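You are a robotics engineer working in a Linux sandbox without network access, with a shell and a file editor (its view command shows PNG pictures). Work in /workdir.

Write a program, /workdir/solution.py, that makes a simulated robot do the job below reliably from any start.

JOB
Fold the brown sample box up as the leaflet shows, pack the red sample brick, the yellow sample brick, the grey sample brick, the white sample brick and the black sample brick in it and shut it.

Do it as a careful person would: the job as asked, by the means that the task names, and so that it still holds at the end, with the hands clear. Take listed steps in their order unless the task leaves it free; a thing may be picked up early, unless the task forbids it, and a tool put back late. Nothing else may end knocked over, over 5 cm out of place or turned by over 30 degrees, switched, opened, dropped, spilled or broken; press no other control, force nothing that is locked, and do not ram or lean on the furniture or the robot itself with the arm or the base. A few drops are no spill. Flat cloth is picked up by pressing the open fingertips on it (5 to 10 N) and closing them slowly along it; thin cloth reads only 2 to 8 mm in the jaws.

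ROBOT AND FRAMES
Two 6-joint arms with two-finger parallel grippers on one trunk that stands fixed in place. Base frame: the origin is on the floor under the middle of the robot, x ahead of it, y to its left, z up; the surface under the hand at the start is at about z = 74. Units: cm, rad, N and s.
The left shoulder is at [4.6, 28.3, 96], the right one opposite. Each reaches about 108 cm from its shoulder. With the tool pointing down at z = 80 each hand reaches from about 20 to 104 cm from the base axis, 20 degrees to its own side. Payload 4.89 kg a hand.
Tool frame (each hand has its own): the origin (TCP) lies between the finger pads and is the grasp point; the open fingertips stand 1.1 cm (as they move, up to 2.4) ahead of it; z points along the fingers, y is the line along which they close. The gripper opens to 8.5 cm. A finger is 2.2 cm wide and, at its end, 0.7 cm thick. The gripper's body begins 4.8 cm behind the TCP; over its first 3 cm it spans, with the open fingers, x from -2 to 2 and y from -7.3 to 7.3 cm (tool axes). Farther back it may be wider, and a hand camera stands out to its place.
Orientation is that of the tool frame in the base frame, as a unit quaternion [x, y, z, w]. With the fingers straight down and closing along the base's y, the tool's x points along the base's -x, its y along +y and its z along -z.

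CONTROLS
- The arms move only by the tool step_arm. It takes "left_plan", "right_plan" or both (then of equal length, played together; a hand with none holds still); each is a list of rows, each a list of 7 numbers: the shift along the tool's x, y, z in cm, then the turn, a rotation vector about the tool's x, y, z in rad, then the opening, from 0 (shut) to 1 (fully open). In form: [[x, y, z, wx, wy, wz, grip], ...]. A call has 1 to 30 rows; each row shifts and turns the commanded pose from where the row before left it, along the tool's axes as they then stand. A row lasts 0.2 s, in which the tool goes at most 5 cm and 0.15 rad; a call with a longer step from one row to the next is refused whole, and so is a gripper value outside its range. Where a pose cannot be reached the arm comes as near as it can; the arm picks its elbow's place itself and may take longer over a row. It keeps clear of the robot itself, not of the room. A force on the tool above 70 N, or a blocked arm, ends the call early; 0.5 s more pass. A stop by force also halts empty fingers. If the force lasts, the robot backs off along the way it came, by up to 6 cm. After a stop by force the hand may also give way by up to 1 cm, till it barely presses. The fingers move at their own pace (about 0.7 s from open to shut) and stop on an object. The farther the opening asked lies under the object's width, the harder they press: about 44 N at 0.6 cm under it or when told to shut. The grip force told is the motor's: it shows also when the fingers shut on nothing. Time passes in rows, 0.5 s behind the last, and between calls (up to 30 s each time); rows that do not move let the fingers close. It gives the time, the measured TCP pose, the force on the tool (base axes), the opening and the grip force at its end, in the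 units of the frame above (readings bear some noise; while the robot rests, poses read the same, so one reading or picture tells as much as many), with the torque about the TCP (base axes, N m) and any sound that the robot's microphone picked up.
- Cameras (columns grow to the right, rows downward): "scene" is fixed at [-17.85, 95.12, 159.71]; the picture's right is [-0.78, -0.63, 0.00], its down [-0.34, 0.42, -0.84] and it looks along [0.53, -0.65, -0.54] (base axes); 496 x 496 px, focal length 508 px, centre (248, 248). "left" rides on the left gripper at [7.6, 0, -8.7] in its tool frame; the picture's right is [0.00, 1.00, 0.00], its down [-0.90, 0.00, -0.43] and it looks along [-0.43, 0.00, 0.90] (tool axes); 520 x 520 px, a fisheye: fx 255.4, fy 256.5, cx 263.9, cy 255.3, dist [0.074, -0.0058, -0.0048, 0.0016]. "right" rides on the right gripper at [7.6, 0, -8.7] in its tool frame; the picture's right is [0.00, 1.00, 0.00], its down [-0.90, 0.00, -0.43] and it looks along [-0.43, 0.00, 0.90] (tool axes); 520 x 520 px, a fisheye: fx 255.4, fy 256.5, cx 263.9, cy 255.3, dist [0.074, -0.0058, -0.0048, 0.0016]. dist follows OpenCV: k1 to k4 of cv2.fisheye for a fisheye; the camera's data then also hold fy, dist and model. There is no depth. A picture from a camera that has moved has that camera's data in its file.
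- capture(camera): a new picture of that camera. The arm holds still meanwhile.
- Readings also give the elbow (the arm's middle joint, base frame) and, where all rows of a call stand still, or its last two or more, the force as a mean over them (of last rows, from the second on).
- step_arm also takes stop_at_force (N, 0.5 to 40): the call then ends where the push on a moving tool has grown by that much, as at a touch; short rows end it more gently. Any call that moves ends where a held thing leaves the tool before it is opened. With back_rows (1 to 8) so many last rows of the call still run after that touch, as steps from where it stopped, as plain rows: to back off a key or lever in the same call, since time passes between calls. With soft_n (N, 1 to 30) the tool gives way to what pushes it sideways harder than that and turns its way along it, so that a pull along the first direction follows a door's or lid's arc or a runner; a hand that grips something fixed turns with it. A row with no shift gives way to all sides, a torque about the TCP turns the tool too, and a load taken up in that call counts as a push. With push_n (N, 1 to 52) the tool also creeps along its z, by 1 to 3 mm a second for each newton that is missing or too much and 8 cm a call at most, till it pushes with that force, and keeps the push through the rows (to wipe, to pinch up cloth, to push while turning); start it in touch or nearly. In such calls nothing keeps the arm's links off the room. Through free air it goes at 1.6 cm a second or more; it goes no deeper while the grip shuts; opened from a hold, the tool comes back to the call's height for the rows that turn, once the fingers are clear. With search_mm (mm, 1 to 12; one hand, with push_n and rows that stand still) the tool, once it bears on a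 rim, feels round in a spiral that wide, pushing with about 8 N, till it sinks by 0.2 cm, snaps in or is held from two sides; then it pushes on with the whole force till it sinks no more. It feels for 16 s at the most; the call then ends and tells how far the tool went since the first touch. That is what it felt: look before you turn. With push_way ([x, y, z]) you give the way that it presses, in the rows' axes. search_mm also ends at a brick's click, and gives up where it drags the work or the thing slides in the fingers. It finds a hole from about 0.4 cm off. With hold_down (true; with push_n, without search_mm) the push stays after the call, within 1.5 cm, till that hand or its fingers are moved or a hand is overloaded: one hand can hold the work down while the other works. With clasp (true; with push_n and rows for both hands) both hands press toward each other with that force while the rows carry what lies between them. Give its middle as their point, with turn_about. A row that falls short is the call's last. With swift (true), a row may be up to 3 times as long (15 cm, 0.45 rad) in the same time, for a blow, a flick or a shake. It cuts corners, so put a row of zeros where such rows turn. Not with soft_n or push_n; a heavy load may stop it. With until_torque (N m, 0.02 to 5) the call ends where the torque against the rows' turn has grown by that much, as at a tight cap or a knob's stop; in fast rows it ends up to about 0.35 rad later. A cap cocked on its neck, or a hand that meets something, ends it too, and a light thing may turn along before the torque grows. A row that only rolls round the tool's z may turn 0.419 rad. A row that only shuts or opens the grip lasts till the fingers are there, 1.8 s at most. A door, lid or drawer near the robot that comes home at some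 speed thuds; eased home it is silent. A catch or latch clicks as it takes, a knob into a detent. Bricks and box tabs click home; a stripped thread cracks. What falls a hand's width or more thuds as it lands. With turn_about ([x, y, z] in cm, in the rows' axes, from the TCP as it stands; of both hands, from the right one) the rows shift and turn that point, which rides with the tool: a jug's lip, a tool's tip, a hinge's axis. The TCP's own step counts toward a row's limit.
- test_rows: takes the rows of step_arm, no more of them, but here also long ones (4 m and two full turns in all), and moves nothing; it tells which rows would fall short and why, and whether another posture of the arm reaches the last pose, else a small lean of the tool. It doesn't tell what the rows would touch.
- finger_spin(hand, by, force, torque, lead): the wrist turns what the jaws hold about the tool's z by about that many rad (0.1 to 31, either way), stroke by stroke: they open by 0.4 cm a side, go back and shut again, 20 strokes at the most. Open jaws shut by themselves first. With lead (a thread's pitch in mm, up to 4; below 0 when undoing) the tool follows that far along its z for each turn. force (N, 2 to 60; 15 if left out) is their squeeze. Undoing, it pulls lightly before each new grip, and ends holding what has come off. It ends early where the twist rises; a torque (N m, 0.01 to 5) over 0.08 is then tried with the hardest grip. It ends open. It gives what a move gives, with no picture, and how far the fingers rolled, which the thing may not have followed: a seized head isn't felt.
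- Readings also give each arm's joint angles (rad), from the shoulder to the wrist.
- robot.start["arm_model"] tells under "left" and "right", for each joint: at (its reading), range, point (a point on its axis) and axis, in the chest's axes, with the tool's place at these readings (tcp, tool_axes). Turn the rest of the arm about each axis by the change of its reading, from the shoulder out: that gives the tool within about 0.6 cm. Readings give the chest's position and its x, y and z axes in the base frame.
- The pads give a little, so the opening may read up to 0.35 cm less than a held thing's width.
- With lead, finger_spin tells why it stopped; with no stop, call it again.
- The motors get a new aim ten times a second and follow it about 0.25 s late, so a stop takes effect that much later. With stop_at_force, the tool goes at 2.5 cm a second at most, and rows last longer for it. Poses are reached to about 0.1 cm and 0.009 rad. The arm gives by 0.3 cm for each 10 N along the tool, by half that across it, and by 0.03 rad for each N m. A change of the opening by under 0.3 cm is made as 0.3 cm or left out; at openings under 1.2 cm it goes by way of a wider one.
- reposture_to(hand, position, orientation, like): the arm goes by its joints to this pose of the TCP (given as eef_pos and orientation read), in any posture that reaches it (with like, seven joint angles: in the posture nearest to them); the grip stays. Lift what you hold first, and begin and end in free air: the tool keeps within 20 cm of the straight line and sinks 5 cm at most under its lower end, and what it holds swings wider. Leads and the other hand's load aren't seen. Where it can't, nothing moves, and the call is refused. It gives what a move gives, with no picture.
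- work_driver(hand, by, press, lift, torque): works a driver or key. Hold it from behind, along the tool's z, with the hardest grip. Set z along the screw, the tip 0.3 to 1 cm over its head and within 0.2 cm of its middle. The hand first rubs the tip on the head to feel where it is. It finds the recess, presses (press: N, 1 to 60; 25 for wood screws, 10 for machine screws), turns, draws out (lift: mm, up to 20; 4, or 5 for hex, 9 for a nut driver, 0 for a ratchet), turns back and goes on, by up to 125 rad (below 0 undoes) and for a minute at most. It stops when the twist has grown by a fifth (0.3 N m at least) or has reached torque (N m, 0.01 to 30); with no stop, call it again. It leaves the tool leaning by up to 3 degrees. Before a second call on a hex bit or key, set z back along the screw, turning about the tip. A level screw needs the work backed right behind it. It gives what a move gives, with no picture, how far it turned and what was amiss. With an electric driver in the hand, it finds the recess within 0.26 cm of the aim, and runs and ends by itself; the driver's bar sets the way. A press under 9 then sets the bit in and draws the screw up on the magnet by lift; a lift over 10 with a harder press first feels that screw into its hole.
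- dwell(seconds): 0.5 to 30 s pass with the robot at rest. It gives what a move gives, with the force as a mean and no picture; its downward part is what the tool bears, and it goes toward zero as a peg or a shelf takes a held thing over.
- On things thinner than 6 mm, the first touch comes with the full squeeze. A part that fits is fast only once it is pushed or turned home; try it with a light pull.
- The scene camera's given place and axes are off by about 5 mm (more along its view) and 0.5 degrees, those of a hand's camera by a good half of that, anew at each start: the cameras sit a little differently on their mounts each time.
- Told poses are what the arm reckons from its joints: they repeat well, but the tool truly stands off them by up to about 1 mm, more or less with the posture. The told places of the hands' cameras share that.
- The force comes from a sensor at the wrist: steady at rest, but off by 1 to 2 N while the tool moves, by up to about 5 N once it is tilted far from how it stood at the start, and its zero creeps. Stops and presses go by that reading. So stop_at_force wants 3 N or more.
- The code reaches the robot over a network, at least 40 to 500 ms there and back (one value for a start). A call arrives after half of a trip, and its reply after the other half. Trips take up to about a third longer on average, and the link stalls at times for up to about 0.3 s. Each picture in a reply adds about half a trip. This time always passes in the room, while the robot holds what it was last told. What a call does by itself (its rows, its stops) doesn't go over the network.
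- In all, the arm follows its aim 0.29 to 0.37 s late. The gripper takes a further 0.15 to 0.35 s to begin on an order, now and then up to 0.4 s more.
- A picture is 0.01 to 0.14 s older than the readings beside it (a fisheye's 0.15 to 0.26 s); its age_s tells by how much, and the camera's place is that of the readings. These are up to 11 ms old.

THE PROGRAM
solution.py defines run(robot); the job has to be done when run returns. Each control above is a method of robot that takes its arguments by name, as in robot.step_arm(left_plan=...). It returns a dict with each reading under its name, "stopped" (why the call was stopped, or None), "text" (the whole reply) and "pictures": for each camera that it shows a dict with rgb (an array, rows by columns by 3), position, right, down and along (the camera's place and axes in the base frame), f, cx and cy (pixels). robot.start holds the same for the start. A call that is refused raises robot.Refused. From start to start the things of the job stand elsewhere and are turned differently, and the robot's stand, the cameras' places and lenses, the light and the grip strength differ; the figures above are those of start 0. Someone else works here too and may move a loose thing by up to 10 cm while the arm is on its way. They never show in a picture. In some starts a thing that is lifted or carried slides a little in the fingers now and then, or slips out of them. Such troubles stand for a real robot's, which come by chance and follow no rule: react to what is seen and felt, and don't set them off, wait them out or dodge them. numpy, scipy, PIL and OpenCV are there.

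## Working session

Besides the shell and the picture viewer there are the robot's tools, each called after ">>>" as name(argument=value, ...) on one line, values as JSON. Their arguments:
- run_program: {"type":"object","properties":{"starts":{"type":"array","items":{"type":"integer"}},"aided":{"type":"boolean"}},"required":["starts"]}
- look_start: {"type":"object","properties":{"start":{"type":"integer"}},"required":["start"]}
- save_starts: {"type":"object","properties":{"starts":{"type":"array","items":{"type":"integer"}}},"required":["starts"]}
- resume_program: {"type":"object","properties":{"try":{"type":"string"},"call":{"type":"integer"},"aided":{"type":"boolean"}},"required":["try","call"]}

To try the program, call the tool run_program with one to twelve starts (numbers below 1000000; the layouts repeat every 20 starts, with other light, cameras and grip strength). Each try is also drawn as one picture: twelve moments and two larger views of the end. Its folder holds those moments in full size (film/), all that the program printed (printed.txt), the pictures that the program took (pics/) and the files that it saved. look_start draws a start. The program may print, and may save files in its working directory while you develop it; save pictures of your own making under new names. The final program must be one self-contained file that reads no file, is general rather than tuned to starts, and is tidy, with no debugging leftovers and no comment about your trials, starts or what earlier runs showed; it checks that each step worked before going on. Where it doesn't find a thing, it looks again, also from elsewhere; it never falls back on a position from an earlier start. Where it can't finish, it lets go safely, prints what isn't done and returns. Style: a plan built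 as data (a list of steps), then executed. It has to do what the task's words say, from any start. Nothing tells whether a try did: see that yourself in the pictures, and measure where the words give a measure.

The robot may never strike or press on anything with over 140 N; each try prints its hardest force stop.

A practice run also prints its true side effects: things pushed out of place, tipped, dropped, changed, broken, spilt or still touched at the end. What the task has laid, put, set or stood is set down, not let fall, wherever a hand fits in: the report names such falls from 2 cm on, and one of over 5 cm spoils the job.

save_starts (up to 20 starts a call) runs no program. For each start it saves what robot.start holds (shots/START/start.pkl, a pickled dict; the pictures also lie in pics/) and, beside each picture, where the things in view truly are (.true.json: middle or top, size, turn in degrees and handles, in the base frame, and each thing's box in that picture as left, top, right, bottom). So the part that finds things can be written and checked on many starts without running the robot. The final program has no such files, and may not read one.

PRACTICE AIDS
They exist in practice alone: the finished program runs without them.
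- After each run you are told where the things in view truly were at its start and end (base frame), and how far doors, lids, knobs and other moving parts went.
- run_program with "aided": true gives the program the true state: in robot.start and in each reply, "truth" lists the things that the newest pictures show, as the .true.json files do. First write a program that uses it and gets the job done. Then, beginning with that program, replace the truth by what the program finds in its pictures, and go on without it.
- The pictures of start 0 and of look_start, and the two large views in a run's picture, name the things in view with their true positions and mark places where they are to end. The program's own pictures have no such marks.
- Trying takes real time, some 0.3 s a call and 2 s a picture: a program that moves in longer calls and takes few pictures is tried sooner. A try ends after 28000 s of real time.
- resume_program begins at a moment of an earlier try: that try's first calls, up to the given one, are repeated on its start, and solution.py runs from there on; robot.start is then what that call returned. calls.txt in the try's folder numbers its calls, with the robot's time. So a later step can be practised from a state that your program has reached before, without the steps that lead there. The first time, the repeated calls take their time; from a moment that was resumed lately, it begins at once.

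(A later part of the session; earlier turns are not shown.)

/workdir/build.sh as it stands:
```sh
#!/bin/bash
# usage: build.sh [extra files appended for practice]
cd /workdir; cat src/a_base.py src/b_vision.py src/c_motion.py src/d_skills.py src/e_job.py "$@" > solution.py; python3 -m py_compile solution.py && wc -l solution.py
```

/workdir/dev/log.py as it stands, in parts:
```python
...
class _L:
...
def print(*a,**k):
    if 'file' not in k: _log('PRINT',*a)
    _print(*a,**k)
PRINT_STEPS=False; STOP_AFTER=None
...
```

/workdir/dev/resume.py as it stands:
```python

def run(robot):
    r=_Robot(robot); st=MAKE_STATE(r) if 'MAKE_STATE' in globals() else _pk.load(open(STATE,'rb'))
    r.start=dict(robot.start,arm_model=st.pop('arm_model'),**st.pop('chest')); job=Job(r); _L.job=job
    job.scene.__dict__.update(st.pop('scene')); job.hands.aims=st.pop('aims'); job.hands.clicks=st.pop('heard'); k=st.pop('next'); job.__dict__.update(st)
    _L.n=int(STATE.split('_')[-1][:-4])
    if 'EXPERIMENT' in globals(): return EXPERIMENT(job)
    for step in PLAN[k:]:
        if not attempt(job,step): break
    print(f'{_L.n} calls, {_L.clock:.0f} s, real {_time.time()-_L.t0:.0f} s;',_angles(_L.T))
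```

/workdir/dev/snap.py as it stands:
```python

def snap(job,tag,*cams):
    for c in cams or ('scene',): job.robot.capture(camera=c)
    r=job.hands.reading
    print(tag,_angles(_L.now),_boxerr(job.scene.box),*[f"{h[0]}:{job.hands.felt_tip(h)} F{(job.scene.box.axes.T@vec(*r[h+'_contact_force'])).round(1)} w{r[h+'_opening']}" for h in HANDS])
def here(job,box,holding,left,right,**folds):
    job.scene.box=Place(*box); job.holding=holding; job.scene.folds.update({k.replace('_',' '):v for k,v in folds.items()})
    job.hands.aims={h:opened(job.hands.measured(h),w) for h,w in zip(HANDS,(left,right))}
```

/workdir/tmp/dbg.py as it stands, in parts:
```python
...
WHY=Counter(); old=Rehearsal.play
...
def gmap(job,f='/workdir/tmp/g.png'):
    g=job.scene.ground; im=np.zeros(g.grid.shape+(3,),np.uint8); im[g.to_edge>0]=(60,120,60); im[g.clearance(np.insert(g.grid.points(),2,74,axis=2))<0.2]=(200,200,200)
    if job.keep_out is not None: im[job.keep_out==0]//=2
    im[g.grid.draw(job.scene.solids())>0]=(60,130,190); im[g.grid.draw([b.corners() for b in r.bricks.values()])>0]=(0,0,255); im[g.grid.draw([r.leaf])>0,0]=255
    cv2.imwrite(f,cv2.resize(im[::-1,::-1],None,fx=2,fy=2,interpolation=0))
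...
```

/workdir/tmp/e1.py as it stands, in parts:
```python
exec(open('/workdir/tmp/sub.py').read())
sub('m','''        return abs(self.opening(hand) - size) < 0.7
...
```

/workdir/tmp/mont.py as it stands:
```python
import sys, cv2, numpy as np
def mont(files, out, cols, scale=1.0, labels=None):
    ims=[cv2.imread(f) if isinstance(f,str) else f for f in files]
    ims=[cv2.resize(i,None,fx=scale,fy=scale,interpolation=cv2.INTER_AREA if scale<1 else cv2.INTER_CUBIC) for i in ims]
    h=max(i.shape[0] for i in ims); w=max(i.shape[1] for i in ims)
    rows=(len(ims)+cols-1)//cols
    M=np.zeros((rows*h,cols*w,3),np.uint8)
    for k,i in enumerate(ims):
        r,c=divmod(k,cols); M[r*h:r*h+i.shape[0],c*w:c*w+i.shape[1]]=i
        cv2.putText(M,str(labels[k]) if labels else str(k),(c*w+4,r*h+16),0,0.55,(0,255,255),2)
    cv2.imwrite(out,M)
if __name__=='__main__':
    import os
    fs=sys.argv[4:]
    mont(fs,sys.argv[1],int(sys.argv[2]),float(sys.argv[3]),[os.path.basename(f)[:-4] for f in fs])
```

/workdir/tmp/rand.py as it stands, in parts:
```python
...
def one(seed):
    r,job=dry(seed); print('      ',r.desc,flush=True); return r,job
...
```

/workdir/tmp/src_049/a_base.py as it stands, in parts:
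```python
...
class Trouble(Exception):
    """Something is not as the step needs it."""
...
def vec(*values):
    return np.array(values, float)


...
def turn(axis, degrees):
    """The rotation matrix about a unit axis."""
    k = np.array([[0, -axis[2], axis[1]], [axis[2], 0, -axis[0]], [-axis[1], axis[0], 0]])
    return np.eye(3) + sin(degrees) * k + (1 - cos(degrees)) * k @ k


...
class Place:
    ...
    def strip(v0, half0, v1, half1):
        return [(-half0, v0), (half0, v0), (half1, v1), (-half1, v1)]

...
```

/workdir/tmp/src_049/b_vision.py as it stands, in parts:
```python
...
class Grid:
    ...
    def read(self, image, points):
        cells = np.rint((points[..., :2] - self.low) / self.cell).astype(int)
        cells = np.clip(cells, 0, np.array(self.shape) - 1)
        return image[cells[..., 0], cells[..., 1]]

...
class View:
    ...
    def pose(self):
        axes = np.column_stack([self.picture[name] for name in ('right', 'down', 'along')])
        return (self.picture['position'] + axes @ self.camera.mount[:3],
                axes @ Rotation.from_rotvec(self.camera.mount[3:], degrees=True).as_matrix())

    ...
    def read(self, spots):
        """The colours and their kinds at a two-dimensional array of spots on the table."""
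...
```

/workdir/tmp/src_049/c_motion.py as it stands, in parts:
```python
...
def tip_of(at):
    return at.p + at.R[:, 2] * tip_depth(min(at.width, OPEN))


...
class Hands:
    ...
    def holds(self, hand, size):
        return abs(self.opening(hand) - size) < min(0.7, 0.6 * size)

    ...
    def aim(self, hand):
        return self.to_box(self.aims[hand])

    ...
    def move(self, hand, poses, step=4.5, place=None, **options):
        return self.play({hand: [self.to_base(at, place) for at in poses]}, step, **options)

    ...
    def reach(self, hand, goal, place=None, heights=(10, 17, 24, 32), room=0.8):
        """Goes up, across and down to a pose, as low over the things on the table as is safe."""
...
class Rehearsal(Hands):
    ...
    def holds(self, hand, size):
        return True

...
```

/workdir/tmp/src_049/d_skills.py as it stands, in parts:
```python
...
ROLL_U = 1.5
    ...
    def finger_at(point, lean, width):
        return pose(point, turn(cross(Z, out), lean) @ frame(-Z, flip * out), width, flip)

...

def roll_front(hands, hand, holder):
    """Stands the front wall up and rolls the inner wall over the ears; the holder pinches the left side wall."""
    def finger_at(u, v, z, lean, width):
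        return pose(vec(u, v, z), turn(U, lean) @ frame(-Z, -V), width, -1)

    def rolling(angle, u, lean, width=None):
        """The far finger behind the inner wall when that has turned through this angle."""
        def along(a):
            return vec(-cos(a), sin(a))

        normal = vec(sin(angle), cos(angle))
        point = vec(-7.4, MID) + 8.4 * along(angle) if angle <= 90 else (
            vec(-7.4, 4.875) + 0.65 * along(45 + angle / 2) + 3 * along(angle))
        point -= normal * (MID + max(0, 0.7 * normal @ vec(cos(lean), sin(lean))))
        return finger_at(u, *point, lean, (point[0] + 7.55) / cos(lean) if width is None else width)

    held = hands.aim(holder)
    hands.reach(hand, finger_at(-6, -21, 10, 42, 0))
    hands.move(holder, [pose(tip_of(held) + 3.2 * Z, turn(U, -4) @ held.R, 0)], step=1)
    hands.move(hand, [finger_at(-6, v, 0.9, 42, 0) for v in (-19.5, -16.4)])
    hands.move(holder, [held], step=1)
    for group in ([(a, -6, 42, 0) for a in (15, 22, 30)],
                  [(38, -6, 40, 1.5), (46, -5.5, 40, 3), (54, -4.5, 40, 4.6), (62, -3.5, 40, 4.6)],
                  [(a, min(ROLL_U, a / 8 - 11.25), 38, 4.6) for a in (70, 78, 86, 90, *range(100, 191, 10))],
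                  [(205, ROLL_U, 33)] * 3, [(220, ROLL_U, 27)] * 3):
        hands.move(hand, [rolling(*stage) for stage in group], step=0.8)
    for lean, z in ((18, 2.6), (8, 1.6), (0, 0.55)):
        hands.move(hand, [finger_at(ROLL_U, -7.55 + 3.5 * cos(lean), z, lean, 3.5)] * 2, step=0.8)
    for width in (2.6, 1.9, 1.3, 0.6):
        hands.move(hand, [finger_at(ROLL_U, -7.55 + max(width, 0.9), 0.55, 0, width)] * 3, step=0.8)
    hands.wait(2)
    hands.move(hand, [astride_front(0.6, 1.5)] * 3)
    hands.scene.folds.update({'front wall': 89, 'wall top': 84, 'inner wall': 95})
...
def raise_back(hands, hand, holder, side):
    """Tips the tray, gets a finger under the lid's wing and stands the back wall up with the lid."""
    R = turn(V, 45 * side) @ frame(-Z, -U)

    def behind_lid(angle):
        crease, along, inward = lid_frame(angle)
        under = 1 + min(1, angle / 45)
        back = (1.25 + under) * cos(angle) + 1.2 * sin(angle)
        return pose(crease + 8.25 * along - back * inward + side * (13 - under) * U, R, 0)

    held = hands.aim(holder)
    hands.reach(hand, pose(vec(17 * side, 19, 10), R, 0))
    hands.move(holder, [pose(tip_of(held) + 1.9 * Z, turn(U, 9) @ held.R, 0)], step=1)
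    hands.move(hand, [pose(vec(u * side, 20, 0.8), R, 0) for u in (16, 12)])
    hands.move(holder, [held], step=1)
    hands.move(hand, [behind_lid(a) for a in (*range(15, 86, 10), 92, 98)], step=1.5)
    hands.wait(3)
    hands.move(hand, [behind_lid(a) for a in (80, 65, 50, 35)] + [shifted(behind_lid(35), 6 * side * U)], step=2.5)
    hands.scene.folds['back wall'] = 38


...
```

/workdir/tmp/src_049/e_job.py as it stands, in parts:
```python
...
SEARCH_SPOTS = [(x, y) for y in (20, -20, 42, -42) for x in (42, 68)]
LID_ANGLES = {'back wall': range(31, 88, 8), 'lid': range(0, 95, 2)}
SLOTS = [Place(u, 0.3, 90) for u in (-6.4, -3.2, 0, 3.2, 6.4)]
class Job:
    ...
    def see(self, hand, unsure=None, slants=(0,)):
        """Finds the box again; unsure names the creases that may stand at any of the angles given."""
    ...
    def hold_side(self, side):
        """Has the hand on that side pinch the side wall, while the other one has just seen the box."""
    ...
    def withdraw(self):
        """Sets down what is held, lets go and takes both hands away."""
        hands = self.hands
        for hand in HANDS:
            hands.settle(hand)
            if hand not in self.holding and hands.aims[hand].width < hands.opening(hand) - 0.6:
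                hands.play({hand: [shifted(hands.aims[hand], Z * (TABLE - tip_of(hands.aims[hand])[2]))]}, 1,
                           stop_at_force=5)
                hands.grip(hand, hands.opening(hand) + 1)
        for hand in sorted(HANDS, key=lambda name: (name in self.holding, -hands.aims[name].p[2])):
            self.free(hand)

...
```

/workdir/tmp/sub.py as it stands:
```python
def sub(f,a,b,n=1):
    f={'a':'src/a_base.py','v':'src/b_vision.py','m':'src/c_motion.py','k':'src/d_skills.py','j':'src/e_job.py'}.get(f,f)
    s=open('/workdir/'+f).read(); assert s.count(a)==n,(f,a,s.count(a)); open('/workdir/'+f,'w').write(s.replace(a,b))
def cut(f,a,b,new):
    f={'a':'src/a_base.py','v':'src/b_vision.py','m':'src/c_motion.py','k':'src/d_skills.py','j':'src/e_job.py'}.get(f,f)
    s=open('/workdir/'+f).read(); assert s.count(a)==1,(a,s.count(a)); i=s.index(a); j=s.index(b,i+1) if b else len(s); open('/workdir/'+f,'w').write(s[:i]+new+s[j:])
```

View /workdir/tmp/m.png

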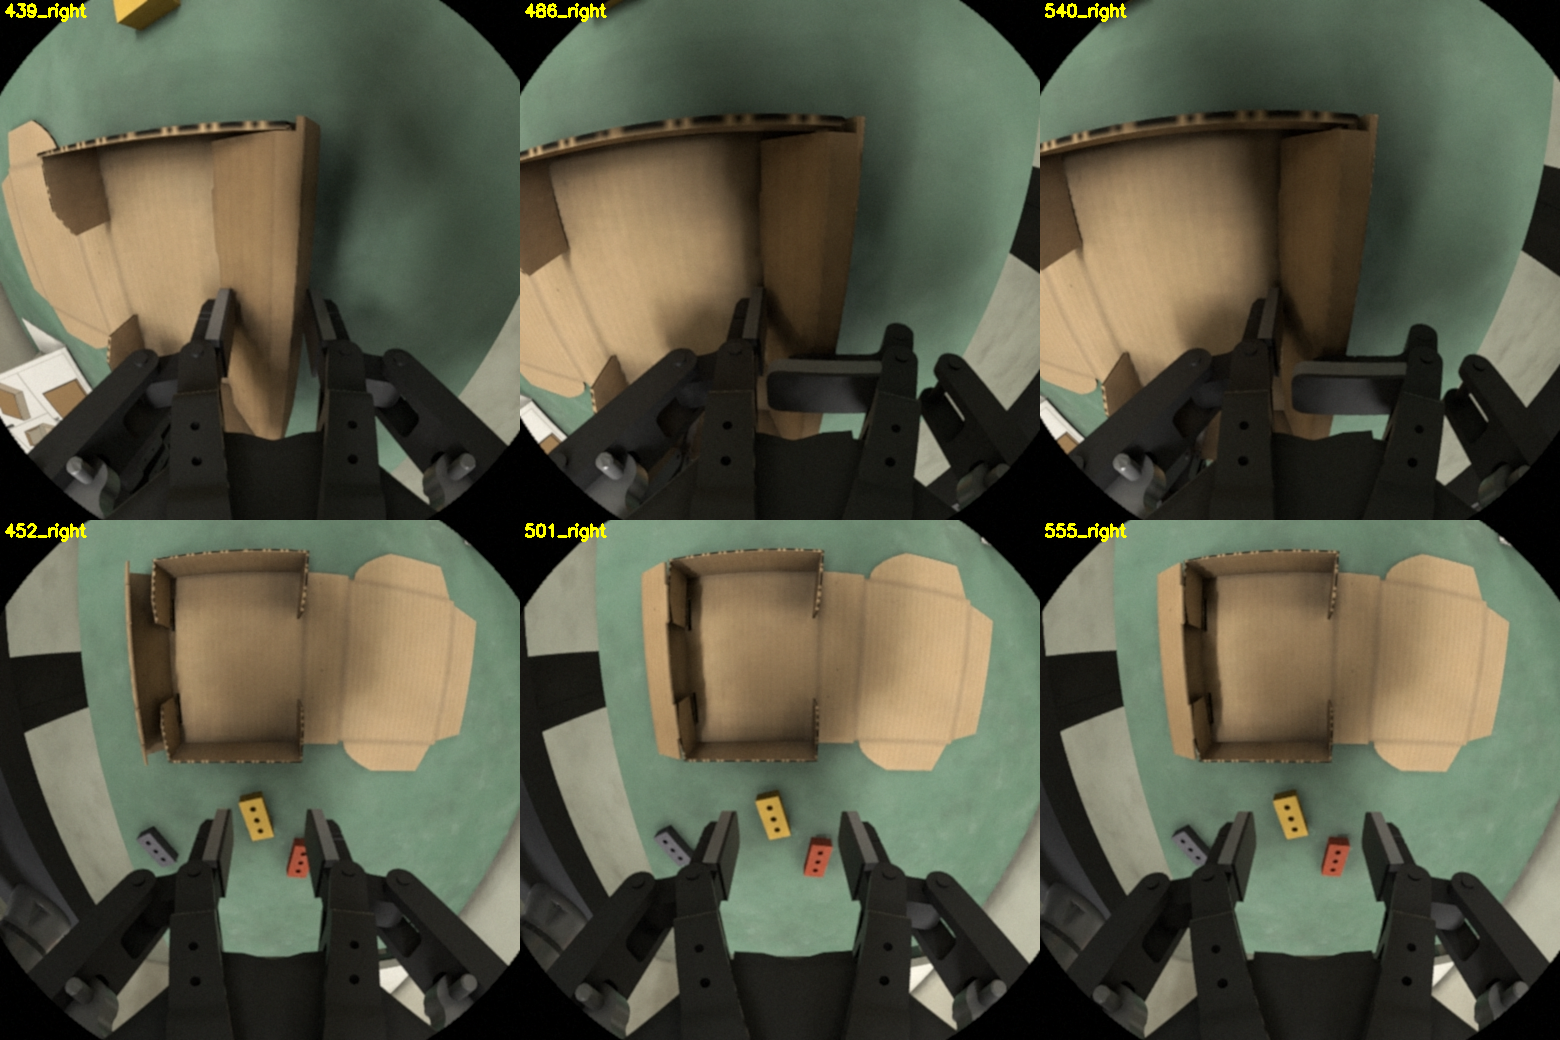

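```bash
cd /workdir && python3 - <<'EOF'
exec(open('/workdir/tmp/sub.py').read())
sub('k','''def roll_front(hands, hand, holder):
''','''def get_under(hands, hand, path, holder, lift, tilt):
    """The holder tips the box up, and sets it down again when the other hand has gone under it along the path."""
    held = hands.aim(holder)
    hands.move(holder, [pose(tip_of(held) + lift * Z, turn(U, tilt) @ held.R, 0)], step=1)
    hands.move(hand, path)
    if hands.move(holder, [held], step=1, stop_at_force=15) or not hands.holds(holder, 0.3):
        hands.move(hand, path[::-1])
        raise Trouble('the box slid in the fingers')


def roll_front(hands, hand, holder):
''')
sub('k','''    held = hands.aim(holder)
    hands.reach(hand, finger_at(-6, -21, 10, 42, 0))
    hands.move(holder, [pose(tip_of(held) + 3.2 * Z, turn(U, -4) @ held.R, 0)], step=1)
    hands.move(hand, [finger_at(-6, v, 0.9, 42, 0) for v in (-19.5, -16.4)])
    hands.move(holder, [held], step=1)
''','''    span = 7 if hands.scene.folds.get('front wall', 0) > 30 else 4.6
    hands.reach(hand, finger_at(-6, -21, 10, 42, 0))
    get_under(hands, hand, [finger_at(-6, v, 0.9, 42, 0) for v in (-19.5, -16.4)], holder, 3.2, -4)
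''')
sub('k','''                  [(a, min(ROLL_U, a / 8 - 11.25), 38, 4.6) for a in (70, 78, 86, 90, *range(100, 191, 10))],
''','''                  [(a, min(ROLL_U, a / 8 - 11.25), 38, np.interp(a, (62, 86, 140, 180), (4.6, span, span, 4.6)))
                   for a in (70, 78, 86, 90, *range(100, 191, 10))],
''')
sub('k','''    held = hands.aim(holder)
    hands.reach(hand, pose(vec(17 * side, 19, 10), R, 0))
    hands.move(holder, [pose(tip_of(held) + 1.9 * Z, turn(U, 9) @ held.R, 0)], step=1)
    hands.move(hand, [pose(vec(u * side, 20, 0.8), R, 0) for u in (16, 12)])
    hands.move(holder, [held], step=1)
''','''    hands.reach(hand, pose(vec(17 * side, 19, 10), R, 0))
    get_under(hands, hand, [pose(vec(u * side, 20, 0.8), R, 0) for u in (16, 12)], holder, 1.9, 9)
''')
sub('j','''        hands = self.hands
        self.hold_side(-1)
        hands.clicks = 0
        roll_front(hands, 'right', 'left')
        self.scene.folds.update({'left side': 90, 'right side': 90})
''','''        hands, folds = self.hands, self.scene.folds
        if 'front wall' in folds:
            self.see('right', FRONT_ANGLES)
        self.hold_side(-1)
        if folds.setdefault('front wall', 0) < 80:
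            hands.clicks = 0
        roll_front(hands, 'right', 'left')
        folds.update({'left side': 90, 'right side': 90})
''')
sub('j','''LID_ANGLES =''','''FRONT_ANGLES = {'front wall': range(0, 91, 10), 'wall top': (0, 50, 85), 'inner wall': (0, 35, 95)}
LID_ANGLES =''')
sub('j','tries=6','tries=8')
EOF
cat > dev/x.py <<'EOF'
STATE='/workdir/runs/049_start306/state_07_272.pkl'
STOP_AFTER='fold the back wall up'; PRINT_STEPS=True
EOF
./build.sh dev/log.py dev/snap.py dev/x.py dev/resume.py
```

```text
1949 solution.py
```

>>> resume_program(try="049_start306", call=272, aided=true)

```text
start 306: the program ran to its end; ended at 779 s after 81 calls; force stops 0; side effects: sample box left side is still touched; picture: runs/051_start306/film.png
truly, at the start (base frame, cm): brown sample box middle [49.0, 3.1, 74.1], turned -99.0 degrees; red sample brick middle [59.7, -25.4, 74.9], turned 83.0 degrees; brown sample box inside top [49.1, 3.1, 74.3], turned -99.0 degrees; yellow sample brick middle [53.2, -17.8, 74.9], turned -74.0 degrees; grey sample brick middle [36.9, -17.5, 74.9], turned 119.0 degrees; white sample brick middle [37.1, 22.0, 74.9], turned -161.0 degrees; black sample brick middle [59.4, 33.7, 74.9], turned 100.0 degrees; brown sample box left side middle [50.8, 15.0, 74.1], turned to 0.0 degrees (shut 90.0, open 0.0); brown sample box left back ear middle [60.4, 13.5, 74.1], turned to 0.0 degrees (shut 90.0, open 0.0); brown sample box left front ear middle [40.9, 16.5, 74.1], turned to -0.0 degrees (shut 90.0, open 0.0); brown sample box right lid wing middle [66.4, -10.7, 74.1], turned to 0.0 degrees (shut 90.0, open 0.0); brown sample box left lid wing middle [69.7, 11.1, 74.1], turned to 0.0 degrees (shut 90.0, open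 0.0); brown sample box right back ear middle [56.8, -10.2, 74.1], turned to 0.0 degrees (shut 90.0, open 0.0); leaflet middle [86.1, 41.5, 87.3], turned -85.0 degrees; brown sample box back wall middle [58.6, 1.6, 74.1], turned to -0.0 degrees (shut 90.0, open 0.0); brown sample box front wall middle [39.3, 4.6, 74.1], turned to -0.0 degrees (shut 90.0, open 0.0)
truly, at the end (base frame, cm): brown sample box middle [50.9, 1.8, 74.2], turned -89.0 degrees; red sample brick middle [59.7, -25.4, 74.9], turned 83.0 degrees; brown sample box inside top [51.1, 1.8, 74.3], turned -89.0 degrees; yellow sample brick middle [53.2, -17.8, 74.9], turned -74.0 degrees; grey sample brick middle [37.8, -24.1, 74.9], turned 119.0 degrees; white sample brick middle [38.0, 28.0, 74.9], turned -161.0 degrees; black sample brick middle [59.4, 33.7, 74.9], turned 100.0 degrees; brown sample box left side middle [50.8, 11.5, 76.5], turned to 90.4 degrees (shut 90.0, open 0.0); brown sample box left back ear middle [57.7, 8.9, 76.5], turned to 94.4 degrees (shut 90.0, open 0.0); brown sample box left front ear middle [43.7, 8.4, 76.5], turned to 89.6 degrees (shut 90.0, open 0.0); brown sample box back wall middle [60.2, 2.0, 75.6], turned to 37.1 degrees (shut 90.0, open 0.0); brown sample box inner wall middle [44.2, 1.7, 76.6], turned to 91.9 degrees (shut 90.0, open 0.0); brown sample box wall top middle [43.8, 1.7, 78.9], turned to 87.3 degrees (shut 90.0, open 0.0); brown sample box front wall middle [43.5, 1.7, 76.5], turned to 89.4 degrees (shut 90.0, open 0.0); brown sample box left lid wing middle [67.7, 13.1, 81.3], turned to 1.1 degrees (shut 90.0, open 0.0); brown sample box right back ear middle [58.1, -5.1, 76.6], turned to 91.2 degrees (shut 90.0, open 0.0)
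truly, parts that move: brown sample box left side turns from 90 (shut) to 0 (open) degrees: 0 at the start, 0 to 91.7 on the way, 90.4 at the end; brown sample box left back ear turns from 90 (shut) to 0 (open) degrees: 0 at the start, 0 to 94.6 on the way, 94.4 at the end; brown sample box left front ear turns from 90 (shut) to 0 (open) degrees: -0 at the start, -0 to 95.9 on the way, 89.6 at the end; brown sample box right lid wing turns from 90 (shut) to 0 (open) degrees: 0 at the start, -0.6 to 6.6 on the way, -0.6 at the end; brown sample box left lid wing turns from 90 (shut) to 0 (open) degrees: 0 at the start, 0 to 1.4 on the way, 1.1 at the end; brown sample box right back ear turns from 90 (shut) to 0 (open) degrees: 0 at the start, 0 to 91.8 on the way, 91.2 at the end; brown sample box back wall turns from 90 (shut) to 0 (open) degrees: -0 at the start, -1.2 to 84.7 on the way, 37.1 at the end; brown sample box front wall turns from 90 (shut) to 0 (open) degrees: -0 at the start, -0 to 90.5 on the way, 89.4 at the end
Could not fold the front wall up and over, and click its tabs home: the box slid in the fingers.
339 744s fold the front wall up and: ok (51,2,-89) Fw=89 Iw=92 LBe=94 LFe=90 Lw=1 Ls=90 RBe=92 Wt=87
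353 777s fold the back wall up: ok (51,2,-89) Bw=37 Fw=89 Iw=92 LBe=94 LFe=90 Lw=1 Ls=90 RBe=91 Wt=87
353 calls, 777 s, real 254 s; Bw=37 Fw=89 Iw=92 LBe=94 LFe=90 Lw=1 Ls=90 Lid=7 RBe=91 RFe=90 Rw=-1 Rs=89 Wt=87
```

```bash
cd /workdir && cat > dev/x.py <<'EOF'
STATE='/workdir/runs/049_start306/state_07_272.pkl'
STOP_AFTER='fold the front wall up and over, and click its tabs home'; PRINT_STEPS=True
_roll=roll_front; _tries=[0]
def roll_front(hands,hand,holder):
    _tries[0]+=1; real=hands.move; count=[0]
    def wrapped(*a,**k):
        count[0]+=1
        if _tries[0]==2 and count[0]>=15: raise Trouble('abort')
        r=real(*a,**k)
        if _tries[0]>2 and count[0] in (6,8,11,15): snap(_L.job,f'{count[0]}','scene','right')
        return r
    hands.move=wrapped
    try: _roll(hands,hand,holder)
    finally: hands.move=real
EOF
./build.sh dev/log.py dev/snap.py dev/x.py dev/resume.py
```

```text
1961 solution.py
```

>>> resume_program(try="049_start306", call=272, aided=true)

```text
start 306: the program ran to its end; ended at 860 s after 124 calls; force stops 0; side effects: sample box left side is still touched; picture: runs/052_start306/film.png
truly, at the start (base frame, cm): brown sample box middle [49.0, 3.1, 74.1], turned -99.0 degrees; red sample brick middle [59.7, -25.4, 74.9], turned 83.0 degrees; brown sample box inside top [49.1, 3.1, 74.3], turned -99.0 degrees; yellow sample brick middle [53.2, -17.8, 74.9], turned -74.0 degrees; grey sample brick middle [36.9, -17.5, 74.9], turned 119.0 degrees; white sample brick middle [37.1, 22.0, 74.9], turned -161.0 degrees; black sample brick middle [59.4, 33.7, 74.9], turned 100.0 degrees; brown sample box left side middle [50.8, 15.0, 74.1], turned to 0.0 degrees (shut 90.0, open 0.0); brown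 sample box left back ear middle [60.4, 13.5, 74.1], turned to 0.0 degrees (shut 90.0, open 0.0); brown sample box left front ear middle [40.9, 16.5, 74.1], turned to -0.0 degrees (shut 90.0, open 0.0); brown sample box right lid wing middle [66.4, -10.7, 74.1], turned to 0.0 degrees (shut 90.0, open 0.0); brown sample box left lid wing middle [69.7, 11.1, 74.1], turned to 0.0 degrees (shut 90.0, open 0.0); brown sample box right back ear middle [56.8, -10.2, 74.1], turned to 0.0 degrees (shut 90.0, open 0.0); leaflet middle [86.1, 41.5, 87.3], turned -85.0 degrees; brown sample box back wall middle [58.6, 1.6, 74.1], turned to -0.0 degrees (shut 90.0, open 0.0); brown sample box front wall middle [39.3, 4.6, 74.1], turned to -0.0 degrees (shut 90.0, open 0.0)
truly, at the end (base frame, cm): brown sample box middle [50.9, 1.7, 74.2], turned -89.0 degrees; red sample brick middle [59.7, -25.4, 74.9], turned 83.0 degrees; brown sample box inside top [51.0, 1.7, 74.3], turned -89.0 degrees; yellow sample brick middle [53.2, -17.8, 74.9], turned -74.0 degrees; grey sample brick middle [37.8, -24.1, 74.9], turned 119.0 degrees; white sample brick middle [38.0, 28.0, 74.9], turned -161.0 degrees; black sample brick middle [59.4, 33.7, 74.9], turned 100.0 degrees; brown sample box left side middle [50.8, 11.4, 76.5], turned to 90.0 degrees (shut 90.0, open 0.0); brown sample box left back ear middle [57.7, 8.8, 76.5], turned to 94.3 degrees (shut 90.0, open 0.0); brown sample box left front ear middle [43.7, 8.3, 76.5], turned to 89.6 degrees (shut 90.0, open 0.0); brown sample box back wall middle [60.7, 1.8, 74.2], turned to 0.0 degrees (shut 90.0, open 0.0); brown sample box inner wall middle [44.2, 1.6, 76.6], turned to 92.6 degrees (shut 90.0, open 0.0); brown sample box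 wall top middle [43.8, 1.6, 78.9], turned to 86.5 degrees (shut 90.0, open 0.0); brown sample box front wall middle [43.4, 1.6, 76.5], turned to 89.4 degrees (shut 90.0, open 0.0); brown sample box right back ear middle [58.0, -5.3, 76.5], turned to 91.3 degrees (shut 90.0, open 0.0); brown sample box left lid wing middle [70.1, 12.9, 74.2], turned to 1.3 degrees (shut 90.0, open 0.0)
truly, parts that move: brown sample box left side turns from 90 (shut) to 0 (open) degrees: 0 at the start, 0 to 90.3 on the way, 90 at the end; brown sample box left back ear turns from 90 (shut) to 0 (open) degrees: 0 at the start, 0 to 94.6 on the way, 94.3 at the end; brown sample box left front ear turns from 90 (shut) to 0 (open) degrees: -0 at the start, -0 to 96 on the way, 89.6 at the end; brown sample box right lid wing turns from 90 (shut) to 0 (open) degrees: 0 at the start, 0 to 0 on the way, 0 at the end; brown sample box left lid wing turns from 90 (shut) to 0 (open) degrees: 0 at the start, 0 to 1.5 on the way, 1.3 at the end; brown sample box right back ear turns from 90 (shut) to 0 (open) degrees: 0 at the start, 0 to 91.8 on the way, 91.3 at the end; brown sample box back wall turns from 90 (shut) to 0 (open) degrees: -0 at the start, -0.2 to 0.8 on the way, 0 at the end; brown sample box front wall turns from 90 (shut) to 0 (open) degrees: -0 at the start, -0 to 90.6 on the way, 89.4 at the end
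Could not fold the front wall up and over, and click its tabs home: the box slid in the fingers.
Could not fold the front wall up and over, and click its tabs home: abort.
6 Fw=82 Iw=46 LBe=94 LFe=89 Ls=90 RFe=91 Rs=84 Wt=56 err([-0.01  0.04],0.7,t0) l:[-9.7   1.95  0.76] F[-0.1  2.7 -1.8] w0.31 r:[ 1.41 -5.79  3.65] F[-1.1 -4.5  3.7] w4.71
8 Fw=85 Iw=64 LBe=94 LFe=89 Ls=90 RFe=89 Rs=88 Wt=67 err([-0.01 -0.06],0.7,t0) l:[-9.66  1.91  0.76] F[ 0.9  1.  -0.6] w0.31 r:[ 1.44 -6.09  2.57] F[-1.9 -2.4  1.6] w3.41
11 Fw=89 Iw=66 LBe=94 LFe=90 Ls=90 RFe=91 Rs=88 Wt=80 err([-0.01  0.04],0.7,t0) l:[-9.7   1.94  0.74] F[-0.5  0.3 -0.6] w0.31 r:[ 1.47 -5.81  0.65] F[-0.  -0.8  2.2] w3.47
15 Fw=90 Iw=108 LBe=94 LFe=90 Ls=90 RFe=90 Rs=88 Wt=72 err([-0.01  0.04],0.7,t0) l:[-9.71  1.95  0.74] F[-1.2  1.6 -0.8] w0.28 r:[ 1.46 -7.05  0.61] F[ 0.2 -2.6  3.5] w0.96
396 858s fold the front wall up and: ok (51,2,-89) Fw=89 Iw=93 LBe=94 LFe=90 Lw=1 Ls=90 RBe=91 Wt=86
396 calls, 858 s, real 421 s; Fw=89 Iw=93 LBe=94 LFe=90 Lw=1 Ls=90 RBe=91 RFe=90 Rs=89 Wt=86
```

```bash
cd /workdir && python3 - <<'EOF'
import re,glob,os
for f in sorted(glob.glob('runs/0[3-9]*/log.txt')):
    step=''; prev=''
    for l in open(f):
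        if '=====' in l: step=l.split('===== ')[1].strip()
        m=re.search(r'FIT .*moved\(\[\s*([-\d.]+)\s+([-\d.]+)\s*\],([-\d.]+)\)',l)
        if m and 'find the blank' not in step:
            a,b,c=map(float,m.groups())
            if (a*a+b*b)**.5>2.0 or abs(c)>7: print(f.split('/')[1],step[:30],l[:150].strip())
EOF
echo; cat runs/04[0-9]*/printed.txt | grep "Could not" | sed 's/Could not //; s/\(red\|yellow\|grey\|white\|black\)/X/g' | sort | uniq -c | sort -rn | cut -c1-200
```

```text
     54 pack the X brick: the X brick slipped out.
      8 pack the X brick: the arms have no room to move brick.
      6 pack the X brick: the fingers missed the X brick.
      6 fold one side wall up: the fingers missed the X brick.
      6 find the blank and the bricks: the views of the blank disagree.
      5 fold the front wall up and over, and click its tabs home: the box does not look as it should.
      4 fold one side wall up: the X brick slipped out.
      3 click the tabs into their slots: the tabs did not click.
      3 bring the blank in front of the robot: the box does not look as it should.
      2 pack the X brick: the fingers landed on something at the X brick.
      2 fold the other side wall up: the left side stands at -0 degrees.
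      2 fold the left back ear in: the left back ear stands at 3 degrees.
      2 fold one side wall up: the fingers landed on something at the X brick.
      1 shut the lid: the lid stands open by 84 degrees.
      1 shut the lid: the lid stands open by 5 degrees.
      1 shut the lid: the lid stands at 85 degrees.
      1 shut the lid: the lid stands at 78 degrees.
      1 shut the lid: the box does not look as it should.
      1 fold the right wing in: the right wing stands at 83 degrees.
      1 fold the other side wall up: the left side stands at 5 degrees.
      1 fold the left back ear in: an arm was held up: stopped in row 2 (left hand): the force on the tool passed its limit at 70 N (the readings are from after the stop); the commanded pose is now th
      1 fold the front wall up and over, and click its tabs home: the tabs did not click.
```

```bash
cd /workdir && cat tmp/why.py; cat tmp/fake.py; cat tmp/packtest.py
```

```text
import sys; sys.argv=['x','-']
exec(open('/workdir/tmp/packtest.py').read())
s=open('/workdir/tmp/dbg.py').read(); exec(s[s.index('from collections'):s.index('for i in map')]); exec(s[s.index('def gmap'):s.index('gmap(job)\n')])
"""Offline dry run: kinematic fake robot + ray-cast pictures of the believed box, true bricks, leaflet and table."""
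import sys,pickle,json,time,glob,traceback
G={}; exec(compile(''.join(open(f'/workdir/src/{f}.py').read() for f in 'a_base b_vision c_motion d_skills e_job'.split()),'solution.py','exec'),G); globals().update({k:v for k,v in G.items() if k[0]!='_'})
np.set_printoptions(precision=2,suppress=True,linewidth=200)
def truth(i):
    T={}
    for f in glob.glob(f'/workdir/shots/{i}/pics/*.true.json'):
        t=json.load(open(f)); T.update({x['name']:x for x in (t['things'] if isinstance(t,dict) else t)})
    return T
def table_of(s):
    vs=[View(s['pictures'][h],Camera(),np.zeros((0,4))) for h in HANDS]; g=Grid((60,0),vec(60,100),0.5)
    bare=np.any([v.read(g.points())[1]==GREEN for v in vs],axis=0).astype(np.uint8); bare=cv2.morphologyEx(bare,cv2.MORPH_OPEN,g.disc(2))
    (cx,cy),(a,b),t=cv2.minAreaRect(g.points()[bare>0].astype(np.float32))
    if abs(wrap(2*t))>90: a,b,t=b,a,t-90
    t=wrap(2*t)/2; far=Place(cx,cy,t).to_base(vec(a/2,0,0)); P=Place(far[0],far[1],t)
    return P.to_base(np.array([(-73,-b/2,0),(0,-b/2,0),(0,b/2,0),(-73,b/2,0)]))
BASE=np.log(vec(95,118,98)+4)
def col(h,l): return tuple(map(float,np.exp(BASE+vec(h[0],0,h[1])+l-(h[0]+h[1])/3)-4))
COL={'table':col((0,0),0),'card':col(HUES[1],.23),'red':col(HUES[5],-.1),'yellow':col(HUES[4],.35),'grey':col((.2,.19),0),'white':col((.22,.08),.62),'black':col((.22,.15),-.6),'off':col((.25,.1),.2)}
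LEAF={8:(82,47),9:(74,41),10:(80,47),11:(79,32),14:(85,31),15:(94,35),16:(86,34),18:(77,38)}
class Fake:
    class Refused(Exception): pass
    def __init__(s,i):
        s.start=pickle.load(open(f'/workdir/shots/{i}/start.pkl','rb')); T=truth(i); s.T=T; s.table=table_of(s.start)
        s.pose={h:Pose(vec(*s.start[h+'_eef_pos']),Rotation.from_quat(s.start[h+'_orientation']).as_matrix(),8.5) for h in HANDS}
        b=T['brown sample box']; s.box0=Place(*b['centre'][:2],b['yaw']); s.moved=False
        s.bricks={n:Brick(Place(*T[n+' sample brick']['centre'][:2],T[n+' sample brick']['yaw']),3,1.9) for n in BRICKS}
        L=T.get('leaflet') or dict(centre=LEAF.get(i,(82,42)),yaw=-90); s.leaf=Place(*L['centre'][:2],L['yaw']).to_base(np.array([(u,v,z) for u in (-21,21) for v,z in ((-9.65,0),(9.65,0),(0,26.5))]))
        s.across=0; s.held={}; s.clock=0; s.calls=0; s.pics=0; s.job=None; s.moves=0; s.low=99; s.arms={h:Arm(s.start['arm_model'][h],s.start) for h in HANDS}
        s.leafpts=cKDTree(np.vstack([np.linspace(np.linspace(s.leaf[k],s.leaf[k+3],30),np.linspace(s.leaf[2],s.leaf[5],30),20).reshape(-1,3) for k in (0,1)]))
        s.start=dict(s.start,pictures={h:s.render(h) for h in HANDS})
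    def reply(s,text=''):
        r={'stopped':None,'text':text,'clock':s.clock}
        for h,a in s.pose.items(): r.update({h+'_eef_pos':a.p,h+'_orientation':Rotation.from_matrix(a.R).as_quat(),h+'_opening':s.span-0.1 if h in s.held else a.width or (0.93 if s.job and s.job.holding.get(h)=='front' else 0.28),h+'_contact_force':[0,0,0],h+'_joint angles':np.insert(s.arms[h].inverse(a),2,0)})
        return r
    def step_arm(s,left_plan=None,right_plan=None,**kw):
        s.calls+=1
        for h,plan in (('left',left_plan),('right',right_plan)):
            if not plan: continue
            assert len(plan)<=30; s.clock+=0.2*len(plan)+0.8
            for r in plan:
                assert np.linalg.norm(r[:3])<=5 and np.linalg.norm(r[3:6])<=0.15 and 0<=r[6]<=1,r
                a=s.pose[h]; a=s.pose[h]=Pose(a.p+a.R@r[:3],a.R@Rotation.from_rotvec(r[3:6]).as_matrix(),r[6]*8.5)
                q=s.arms[h].inverse(a); assert q is not None and s.arms[h].slack(q)>-0.0,('joint',h,q)
                sp=np.vstack([hand_spheres(a),s.arms[h].spheres(a,q)]); s.low=min(s.low,np.min(s.leafpts.query(sp[:,:3])[0]-sp[:,3]))
                if h in s.held:
                    s.bricks[s.held[h]]=Brick(Place(*a.p[:2],np.degrees(np.arctan2(a.R[1,1],a.R[0,1]))+90*(s.span<4)),3,1.9)
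                    if a.width>s.span: del s.held[h]
                elif min(abs(a.width-5.2),abs(a.width-1.8))<0.01 and a.p[2]<79:
                    for n,b in s.bricks.items():
                        if np.linalg.norm(b.place.origin[:2]-a.p[:2])<1.4: s.held[h]=n; s.moves+=1; s.span=a.width+1.2; s.across+=s.span<4
        return s.reply('heard: click, click' if kw.get('push_n')==22 and kw['push_way'][2]>0.9 else '')
    def dwell(s,seconds): s.clock+=seconds; return s.reply()
    def render(s,h):
        a=s.pose[h]; p=dict(s.start['pictures'][h]); p.update(position=a.p+a.R@LENS,right=a.R@V,down=a.R@unit(vec(-.9016,0,-.4326)),along=a.R@unit(vec(-.4326,0,.9016)))
        if not hasattr(s,'ray'):
            q=np.dstack(np.indices((520,520))[::-1]).reshape(-1,1,2).astype(float); xy=(q[:,0]-(p['cx'],p['cy']))/(p['f'],p['fy']); td=np.linalg.norm(xy,axis=1)+1e-9
            t=np.linspace(0,1.4,500); th=np.interp(td,t*np.polyval([*p['dist'][::-1],1],t*t),t); s.ray=np.column_stack([xy/td[:,None]*np.sin(th)[:,None],np.cos(th)])
        p['rgb']=np.zeros((520,520,3),np.uint8); v=View(p,Camera(),np.zeros((0,4))); g=Grid(p['position'],90,0.1); im=np.zeros(g.shape+(3,),np.uint8); im[:]=COL['off']
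        def draw(P,c): cv2.fillConvexPoly(im,cv2.convexHull(np.rint((np.clip(v.cast(P),-500,500)-g.low)[:,::-1]/g.cell*16).astype(np.int32)),COL[c],shift=4)
        draw(s.table,'table'); sc=s.job.scene if s.job else None
        if sc and sc.folds and any(f>30 for f in sc.folds.values()): s.moved=True
        for P in (sc.solids() if s.moved else box_solids(s.box0,{})): draw(P,'card')
        if not(sc and sc.folds.get('lid',0)>50):
            for n,b in s.bricks.items(): draw(b.corners(),n)
        draw(s.leaf,'white')
        d=s.ray@np.column_stack([p['right'],p['down'],p['along']]).T; ok=d[:,2]<-0.05; Q=(p['position'][:2]+d[:,:2]*((TABLE-p['position'][2])/np.minimum(d[:,2],-0.05))[:,None]-g.low)/g.cell
        Q=Q.reshape(520,520,2).astype(np.float32); rgb=cv2.remap(im,Q[...,1],Q[...,0],cv2.INTER_LINEAR); rgb[~ok.reshape(520,520)]=0
        for poly in ([(185,295),(120,350),(30,480),(180,520),(175,350)],[(350,295),(415,350),(505,480),(355,520),(360,350)],[(170,420),(370,420),(370,520),(170,520)]): cv2.fillPoly(rgb,[np.array(poly)],(25,24,25))
        p['rgb']=rgb; return p
    def capture(s,camera): s.pics+=1; return dict(s.reply(),pictures={camera:s.render(camera)})
_carry=carry
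def carry2(hands,hand,places):
    if not isinstance(hands,Rehearsal):
        r=hands.robot; r.near=min(getattr(r,'near',99),min(r.leafpts.query(surface(box_solids(p,hands.scene.folds),3))[0].min() for p in places))
    return _carry(hands,hand,places)
G['carry']=carry2
def dry(i,verbose=False):
    r=Fake(i); job=r.job=Job(r); t0=time.time(); info=[]
    for st in PLAN:
        t1=time.time()
        try:
            st.action(job,*st.arguments)
            if st.check: st.check(job,*st.arguments)
        except Exception as e:
            print(i,'FAIL',st.name,repr(e)); tb=traceback.extract_tb(e.__traceback__); print('   ',[(f.name,f.lineno) for f in tb][1:]); pickle.dump(1,open('/dev/null','wb')); return r,job
        b=job.scene.box
        if 'bring' in st.name or 'wing' in st.name: info.append(f'({b.x:.0f},{b.y:.0f},{b.yaw:.0f})')
        if verbose: print(st.name,f'{r.clock:.0f}s cpu {time.time()-t1:.1f}')
    print(i,'ok',job.start_options,*info,f'aside {r.moves-5}/{r.across} leaf {r.low:.1f} box-leaf {r.near:.1f} sim {r.clock:.0f}s calls {r.calls} pics {r.pics} cpu {time.time()-t0:.0f}'); return r,job
if __name__=='__main__':
    for i in map(int,sys.argv[1:]): dry(i,len(sys.argv)==2)
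"""Offline: pack from a saved state with the bricks scattered at random around (and in) the box."""
import sys; argv=sys.argv[1:]
__name__='x'; exec(open('/workdir/tmp/fake.py').read())
import types
m=types.ModuleType('solution'); m.__dict__.update(G)
class Un(pickle.Unpickler):
    def find_class(s,mod,n): return G[n] if n in G and isinstance(G[n],type) and not mod.startswith(('numpy','scipy')) else super().find_class(mod,n)
def restore(f,i):
    st=Un(open(f,'rb')).load(); r=Fake(i); r.start=dict(r.start,arm_model=st.pop('arm_model'),**st.pop('chest')); r.arms={h:Arm(r.start['arm_model'][h],r.start) for h in HANDS}
    job=r.job=Job(r); job.scene.__dict__.update(st.pop('scene')); job.hands.aims=st.pop('aims'); st.pop('heard'); st.pop('cameras'); k=st.pop('next'); job.__dict__.update(st)
    r.pose=dict(job.hands.aims); r.moved=True; job.hands.reading.update(r.reply())
    for h in HANDS: View(r.start['pictures'][h],job.cameras[h],np.zeros((0,4)))
    return r,job,k
def trial(d,seed):
    i=int(d.split('start')[1])%20; r,job,k=restore(glob.glob(f'/workdir/runs/{d}/state_09_*')[0],i); sc=job.scene; rng=np.random.default_rng(seed); placed={}
    for n in BRICKS:
        while True:
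            p=sc.box.locate(Place(rng.uniform(-32,32),rng.uniform(-22,14),rng.uniform(0,180))); b=Brick(p,3,1.9); P=surface([b.corners()])
            if sc.ground.inside(P).min()<1 or sc.ground.clearance(P).min()<6: continue
            if any(o.place.distance(p)<8 for o in placed.values()): continue
            l=sc.box.from_base(P); inside=np.all(np.abs(l[:,:2])<(9.2,6.3)); outside=np.all((np.abs(l[:,0])>10.2)|(l[:,1]<-8)) and np.all((l[:,1]<8)|(np.abs(l[:,0])>14))
            if outside or inside and n=='red': placed[n]=b; break
    r.bricks=dict(placed); sc.bricks=dict(placed); out=[]
    G['print']=lambda *a: out.append(' '.join(a))
    ok=all(attempt(job,st,3) for st in PLAN[k:k+5])
    print(d,seed,'ok' if ok else 'FAIL',f'moves {r.moves} across {r.across}',[b.place.x for b in sc.packed.values()],*([out,{n:(sc.box.from_base(b.place.origin)[:2].round(0),round(wrap(2*(b.place.yaw-sc.box.yaw))/2),(round(b.place.x),round(b.place.y))) for n,b in sc.bricks.items()}] if out else []),flush=True)
if argv and argv[0]!='-':
  for d in argv[0].split(','):
    for seed in range(int(argv[1]),int(argv[2])): trial(d,seed)
```

```bash
cd /workdir && cat tmp/dbg.py; cat > tmp/g1.py <<'EOF'
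import sys; A=sys.argv[1:]; sys.argv=['x']
exec(open('/workdir/tmp/rand.py').read())
r,job=one(int(A[0])); print(WHY.most_common(12)); print({n:(round(b.place.x),round(b.place.y),round(b.place.yaw)) for n,b in job.scene.bricks.items()}, job.work_place and (job.work_place.x,job.work_place.y,job.work_place.yaw))
gmap(job); import shutil; shutil.copy('/workdir/tmp/g.png',f'/workdir/tmp/g_{A[0]}.png')
EOF
```

```text
import sys; sys.argv=sys.argv[:1]+sys.argv[1:]
__name__='x'; exec(open('/workdir/tmp/fake.py').read())
from collections import Counter
WHY=Counter(); old=Rehearsal.play
def play(self,paths,step,**o):
    try: return old(self,paths,step,**o)
    except Trouble as e:
        st=[f.name for f in traceback.extract_stack() if f.filename=='solution.py' and f.name not in('rehearse','choose','perform','move','play','dry')]
        for hand in paths:
            at=self.aims[hand]
            if str(e)=='out of reach': WHY[(*st[-3:],hand,'reach')]+=1; continue
            own,whole,slack=self.bulk(hand); other=self.bulk(OTHER[hand])[1]; w=[self.arms[n].wrist(self.aims[n]) for n in HANDS]; q=self.arms[hand].inverse(at)
            L=self.arms[hand].limits
            m={'joint%d'%(np.argmin(np.minimum(q-L[:,0],L[:,1]-q)-9*((np.arange(6)==4)&(q<0.22)))+1):20*(slack-.06),'arms':np.min(cdist(whole[:,:3],other[:,:3])-whole[:,3:]-other[:,3])-.5,'ground':np.min(self.scene.ground.clearance(whole[:,:3])-whole[:,3])-1.5,'table':4*(np.min((whole[:,2]-whole[:,3])[whole[:,3]>2])-TABLE-.5)}
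            k=min(m,key=m.get); WHY[(*st[-3:],hand,k)]+=1; LAST[k]=(hand,tip_of(at).round(1),round(m[k],1),*([part(i) for i in np.unravel_index(np.argmin(cdist(whole[:,:3],other[:,:3])-whole[:,3:]-other[:,3]),(len(whole),)*2)] if k=='arms' else [part(np.argmin(self.scene.ground.clearance(whole[:,:3])-whole[:,3]))] if k=='ground' else []))
        raise
def part(i):
    for n,k in (('body',6),('palm',3),('cam',6),('fing',14),('upper',11),('elb',4),('fore',13),('w1',5),('w2',5)):
        if i<k: return n
        i-=k
LAST={}; Rehearsal.play=play
oldc=Hands.choose
def choose(self,skill,*a,**k):
    if not isinstance(self,Rehearsal): WHY.clear()
    return oldc(self,skill,*a,**k)
Hands.choose=choose
for i in map(int,sys.argv[1:]):
    r,job=dry(i,len(sys.argv)==2)
    for k,n in WHY.most_common(8): print('   ',n,k)
    print(LAST)
def gmap(job,f='/workdir/tmp/g.png'):
    g=job.scene.ground; im=np.zeros(g.grid.shape+(3,),np.uint8); im[g.to_edge>0]=(60,120,60); im[g.clearance(np.insert(g.grid.points(),2,74,axis=2))<0.2]=(200,200,200)
    if job.keep_out is not None: im[job.keep_out==0]//=2
    im[g.grid.draw(job.scene.solids())>0]=(60,130,190); im[g.grid.draw([b.corners() for b in r.bricks.values()])>0]=(0,0,255); im[g.grid.draw([r.leaf])>0,0]=255
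    cv2.imwrite(f,cv2.resize(im[::-1,::-1],None,fx=2,fy=2,interpolation=0))
gmap(job)
```

```bash
cd /workdir && sed -i 's/print(WHY.most_common(12))/print(*WHY.most_common(12),LAST,sep="\\n")/' tmp/g1.py && (OMP_NUM_THREADS=1 python3 tmp/g1.py 1009 > tmp/o1.txt 2>&1; OMP_NUM_THREADS=1 python3 tmp/g1.py 1006 >> tmp/o1.txt 2>&1) & cd /workdir; sleep 1; (OMP_NUM_THREADS=1 python3 tmp/g1.py 1029; OMP_NUM_THREADS=1 python3 tmp/g1.py 1044) > tmp/o2.txt 2>&1; wait; cat tmp/o1.txt tmp/o2.txt | cut -c1-260; python3 tmp/mont.py tmp/m.png 4 0.7 tmp/g_1009.png tmp/g_1006.png tmp/g_1029.png tmp/g_1044.png
```

```text
1009 FAIL pack the red brick Trouble('the arms have no room to move brick')
    [('pack', 1751), ('put_aside', 1612), ('plan_move', 1597), ('choose', 23), ('choose', 821)]
       box(57,-20,71) leaf(74,38,-83)
(('move_brick', 'reach', 'rise', 'left', 'reach'), 432)
(('park', 'reach', 'rise', 'left', 'reach'), 384)
(('move_brick', 'park', 'reach', 'left', 'ground'), 192)
(('plan_move', 'move_brick', 'reach', 'left', 'ground'), 84)
{'arms': ('right', array([ 60.2,  -9.5, 101.9]), np.float64(-3.9), 'fing', 'w1'), 'ground': ('left', array([89. , 12.3, 90.9]), np.float64(-0.9), 'fing')}
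{'black': (31, 12, 97), 'white': (53, 21, 43), 'grey': (42, -44, -180), 'red': (83, 6, 111), 'yellow': (63, -45, 110)} (51.0, -18.0, -90.0)
1006 ok (-1, 'left', 0, 0, 1) (51,-18,-90) (55,0,-180) (47,-11,-150) aside 4/0 leaf -0.2 box-leaf 15.0 sim 1029s calls 533 pics 59 cpu 35
       box(61,-16,52) leaf(70,48,-98)
{'arms': ('right', array([68. , -8. , 81.4]), np.float64(-1.7), 'w2', 'fore'), 'joint6': ('left', array([ 54. , -22.8, 106. ]), np.float64(-0.9))}
{} (51.0, -18.0, -90.0)
1029 FAIL fold one side wall up Trouble('the arms have no room to start side')
    [('fold_first_side', 1628), ('plan_start', 1537), ('choose', 23), ('choose', 821)]
       box(72,-16,69) leaf(72,30,-90)
(('start_side', 'fold_side', 'reach', 'left', 'ground'), 49)
(('start_side', 'press_floor', 'reach', 'left', 'ground'), 30)
(('start_side', 'fold_side', 'reach', 'right', 'arms'), 26)
(('start_side', 'fold_side', 'reach', 'left', 'joint6'), 15)
(('start_side', 'fold_side', 'reach', 'left', 'arms'), 7)
{'ground': ('left', array([ 76.9, -14.7,  80.5]), np.float64(-2.4), 'fore'), 'joint6': ('left', array([ 72.3,  -3.3, 106.5]), np.float64(-0.4)), 'arms': ('left', array([ 71.9,   1.7, 105.1]), np.float64(-0.8), 'fing', 'body')}
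{'red': (61, -46, 30), 'yellow': (39, -26, 54), 'grey': (34, -16, 24), 'white': (42, 19, 150), 'black': (37, 40, 20)} None
1044 FAIL fold one side wall up Trouble('the arms have no room to start side')
    [('fold_first_side', 1628), ('plan_start', 1537), ('choose', 23), ('choose', 821)]
       box(72,2,101) leaf(68,45,-102)
(('start_side', 'fold_side', 'reach', 'right', 'arms'), 74)
(('start_side', 'fold_side', 'reach', 'left', 'arms'), 61)
(('start_side', 'fold_side', 'reach', 'left', 'ground'), 51)
(('start_side', 'press_floor', 'reach', 'left', 'ground'), 26)
{'arms': ('left', array([77.9, -5.7, 99.4]), np.float64(-0.7), 'fing', 'w1'), 'ground': ('left', array([74.9,  5.8, 80.5]), np.float64(-3.5), 'w1')}
{'white': (41, 32, 53), 'grey': (27, -18, 136), 'red': (52, -26, 102), 'yellow': (62, -19, 143), 'black': (33, 14, 108)} None
```

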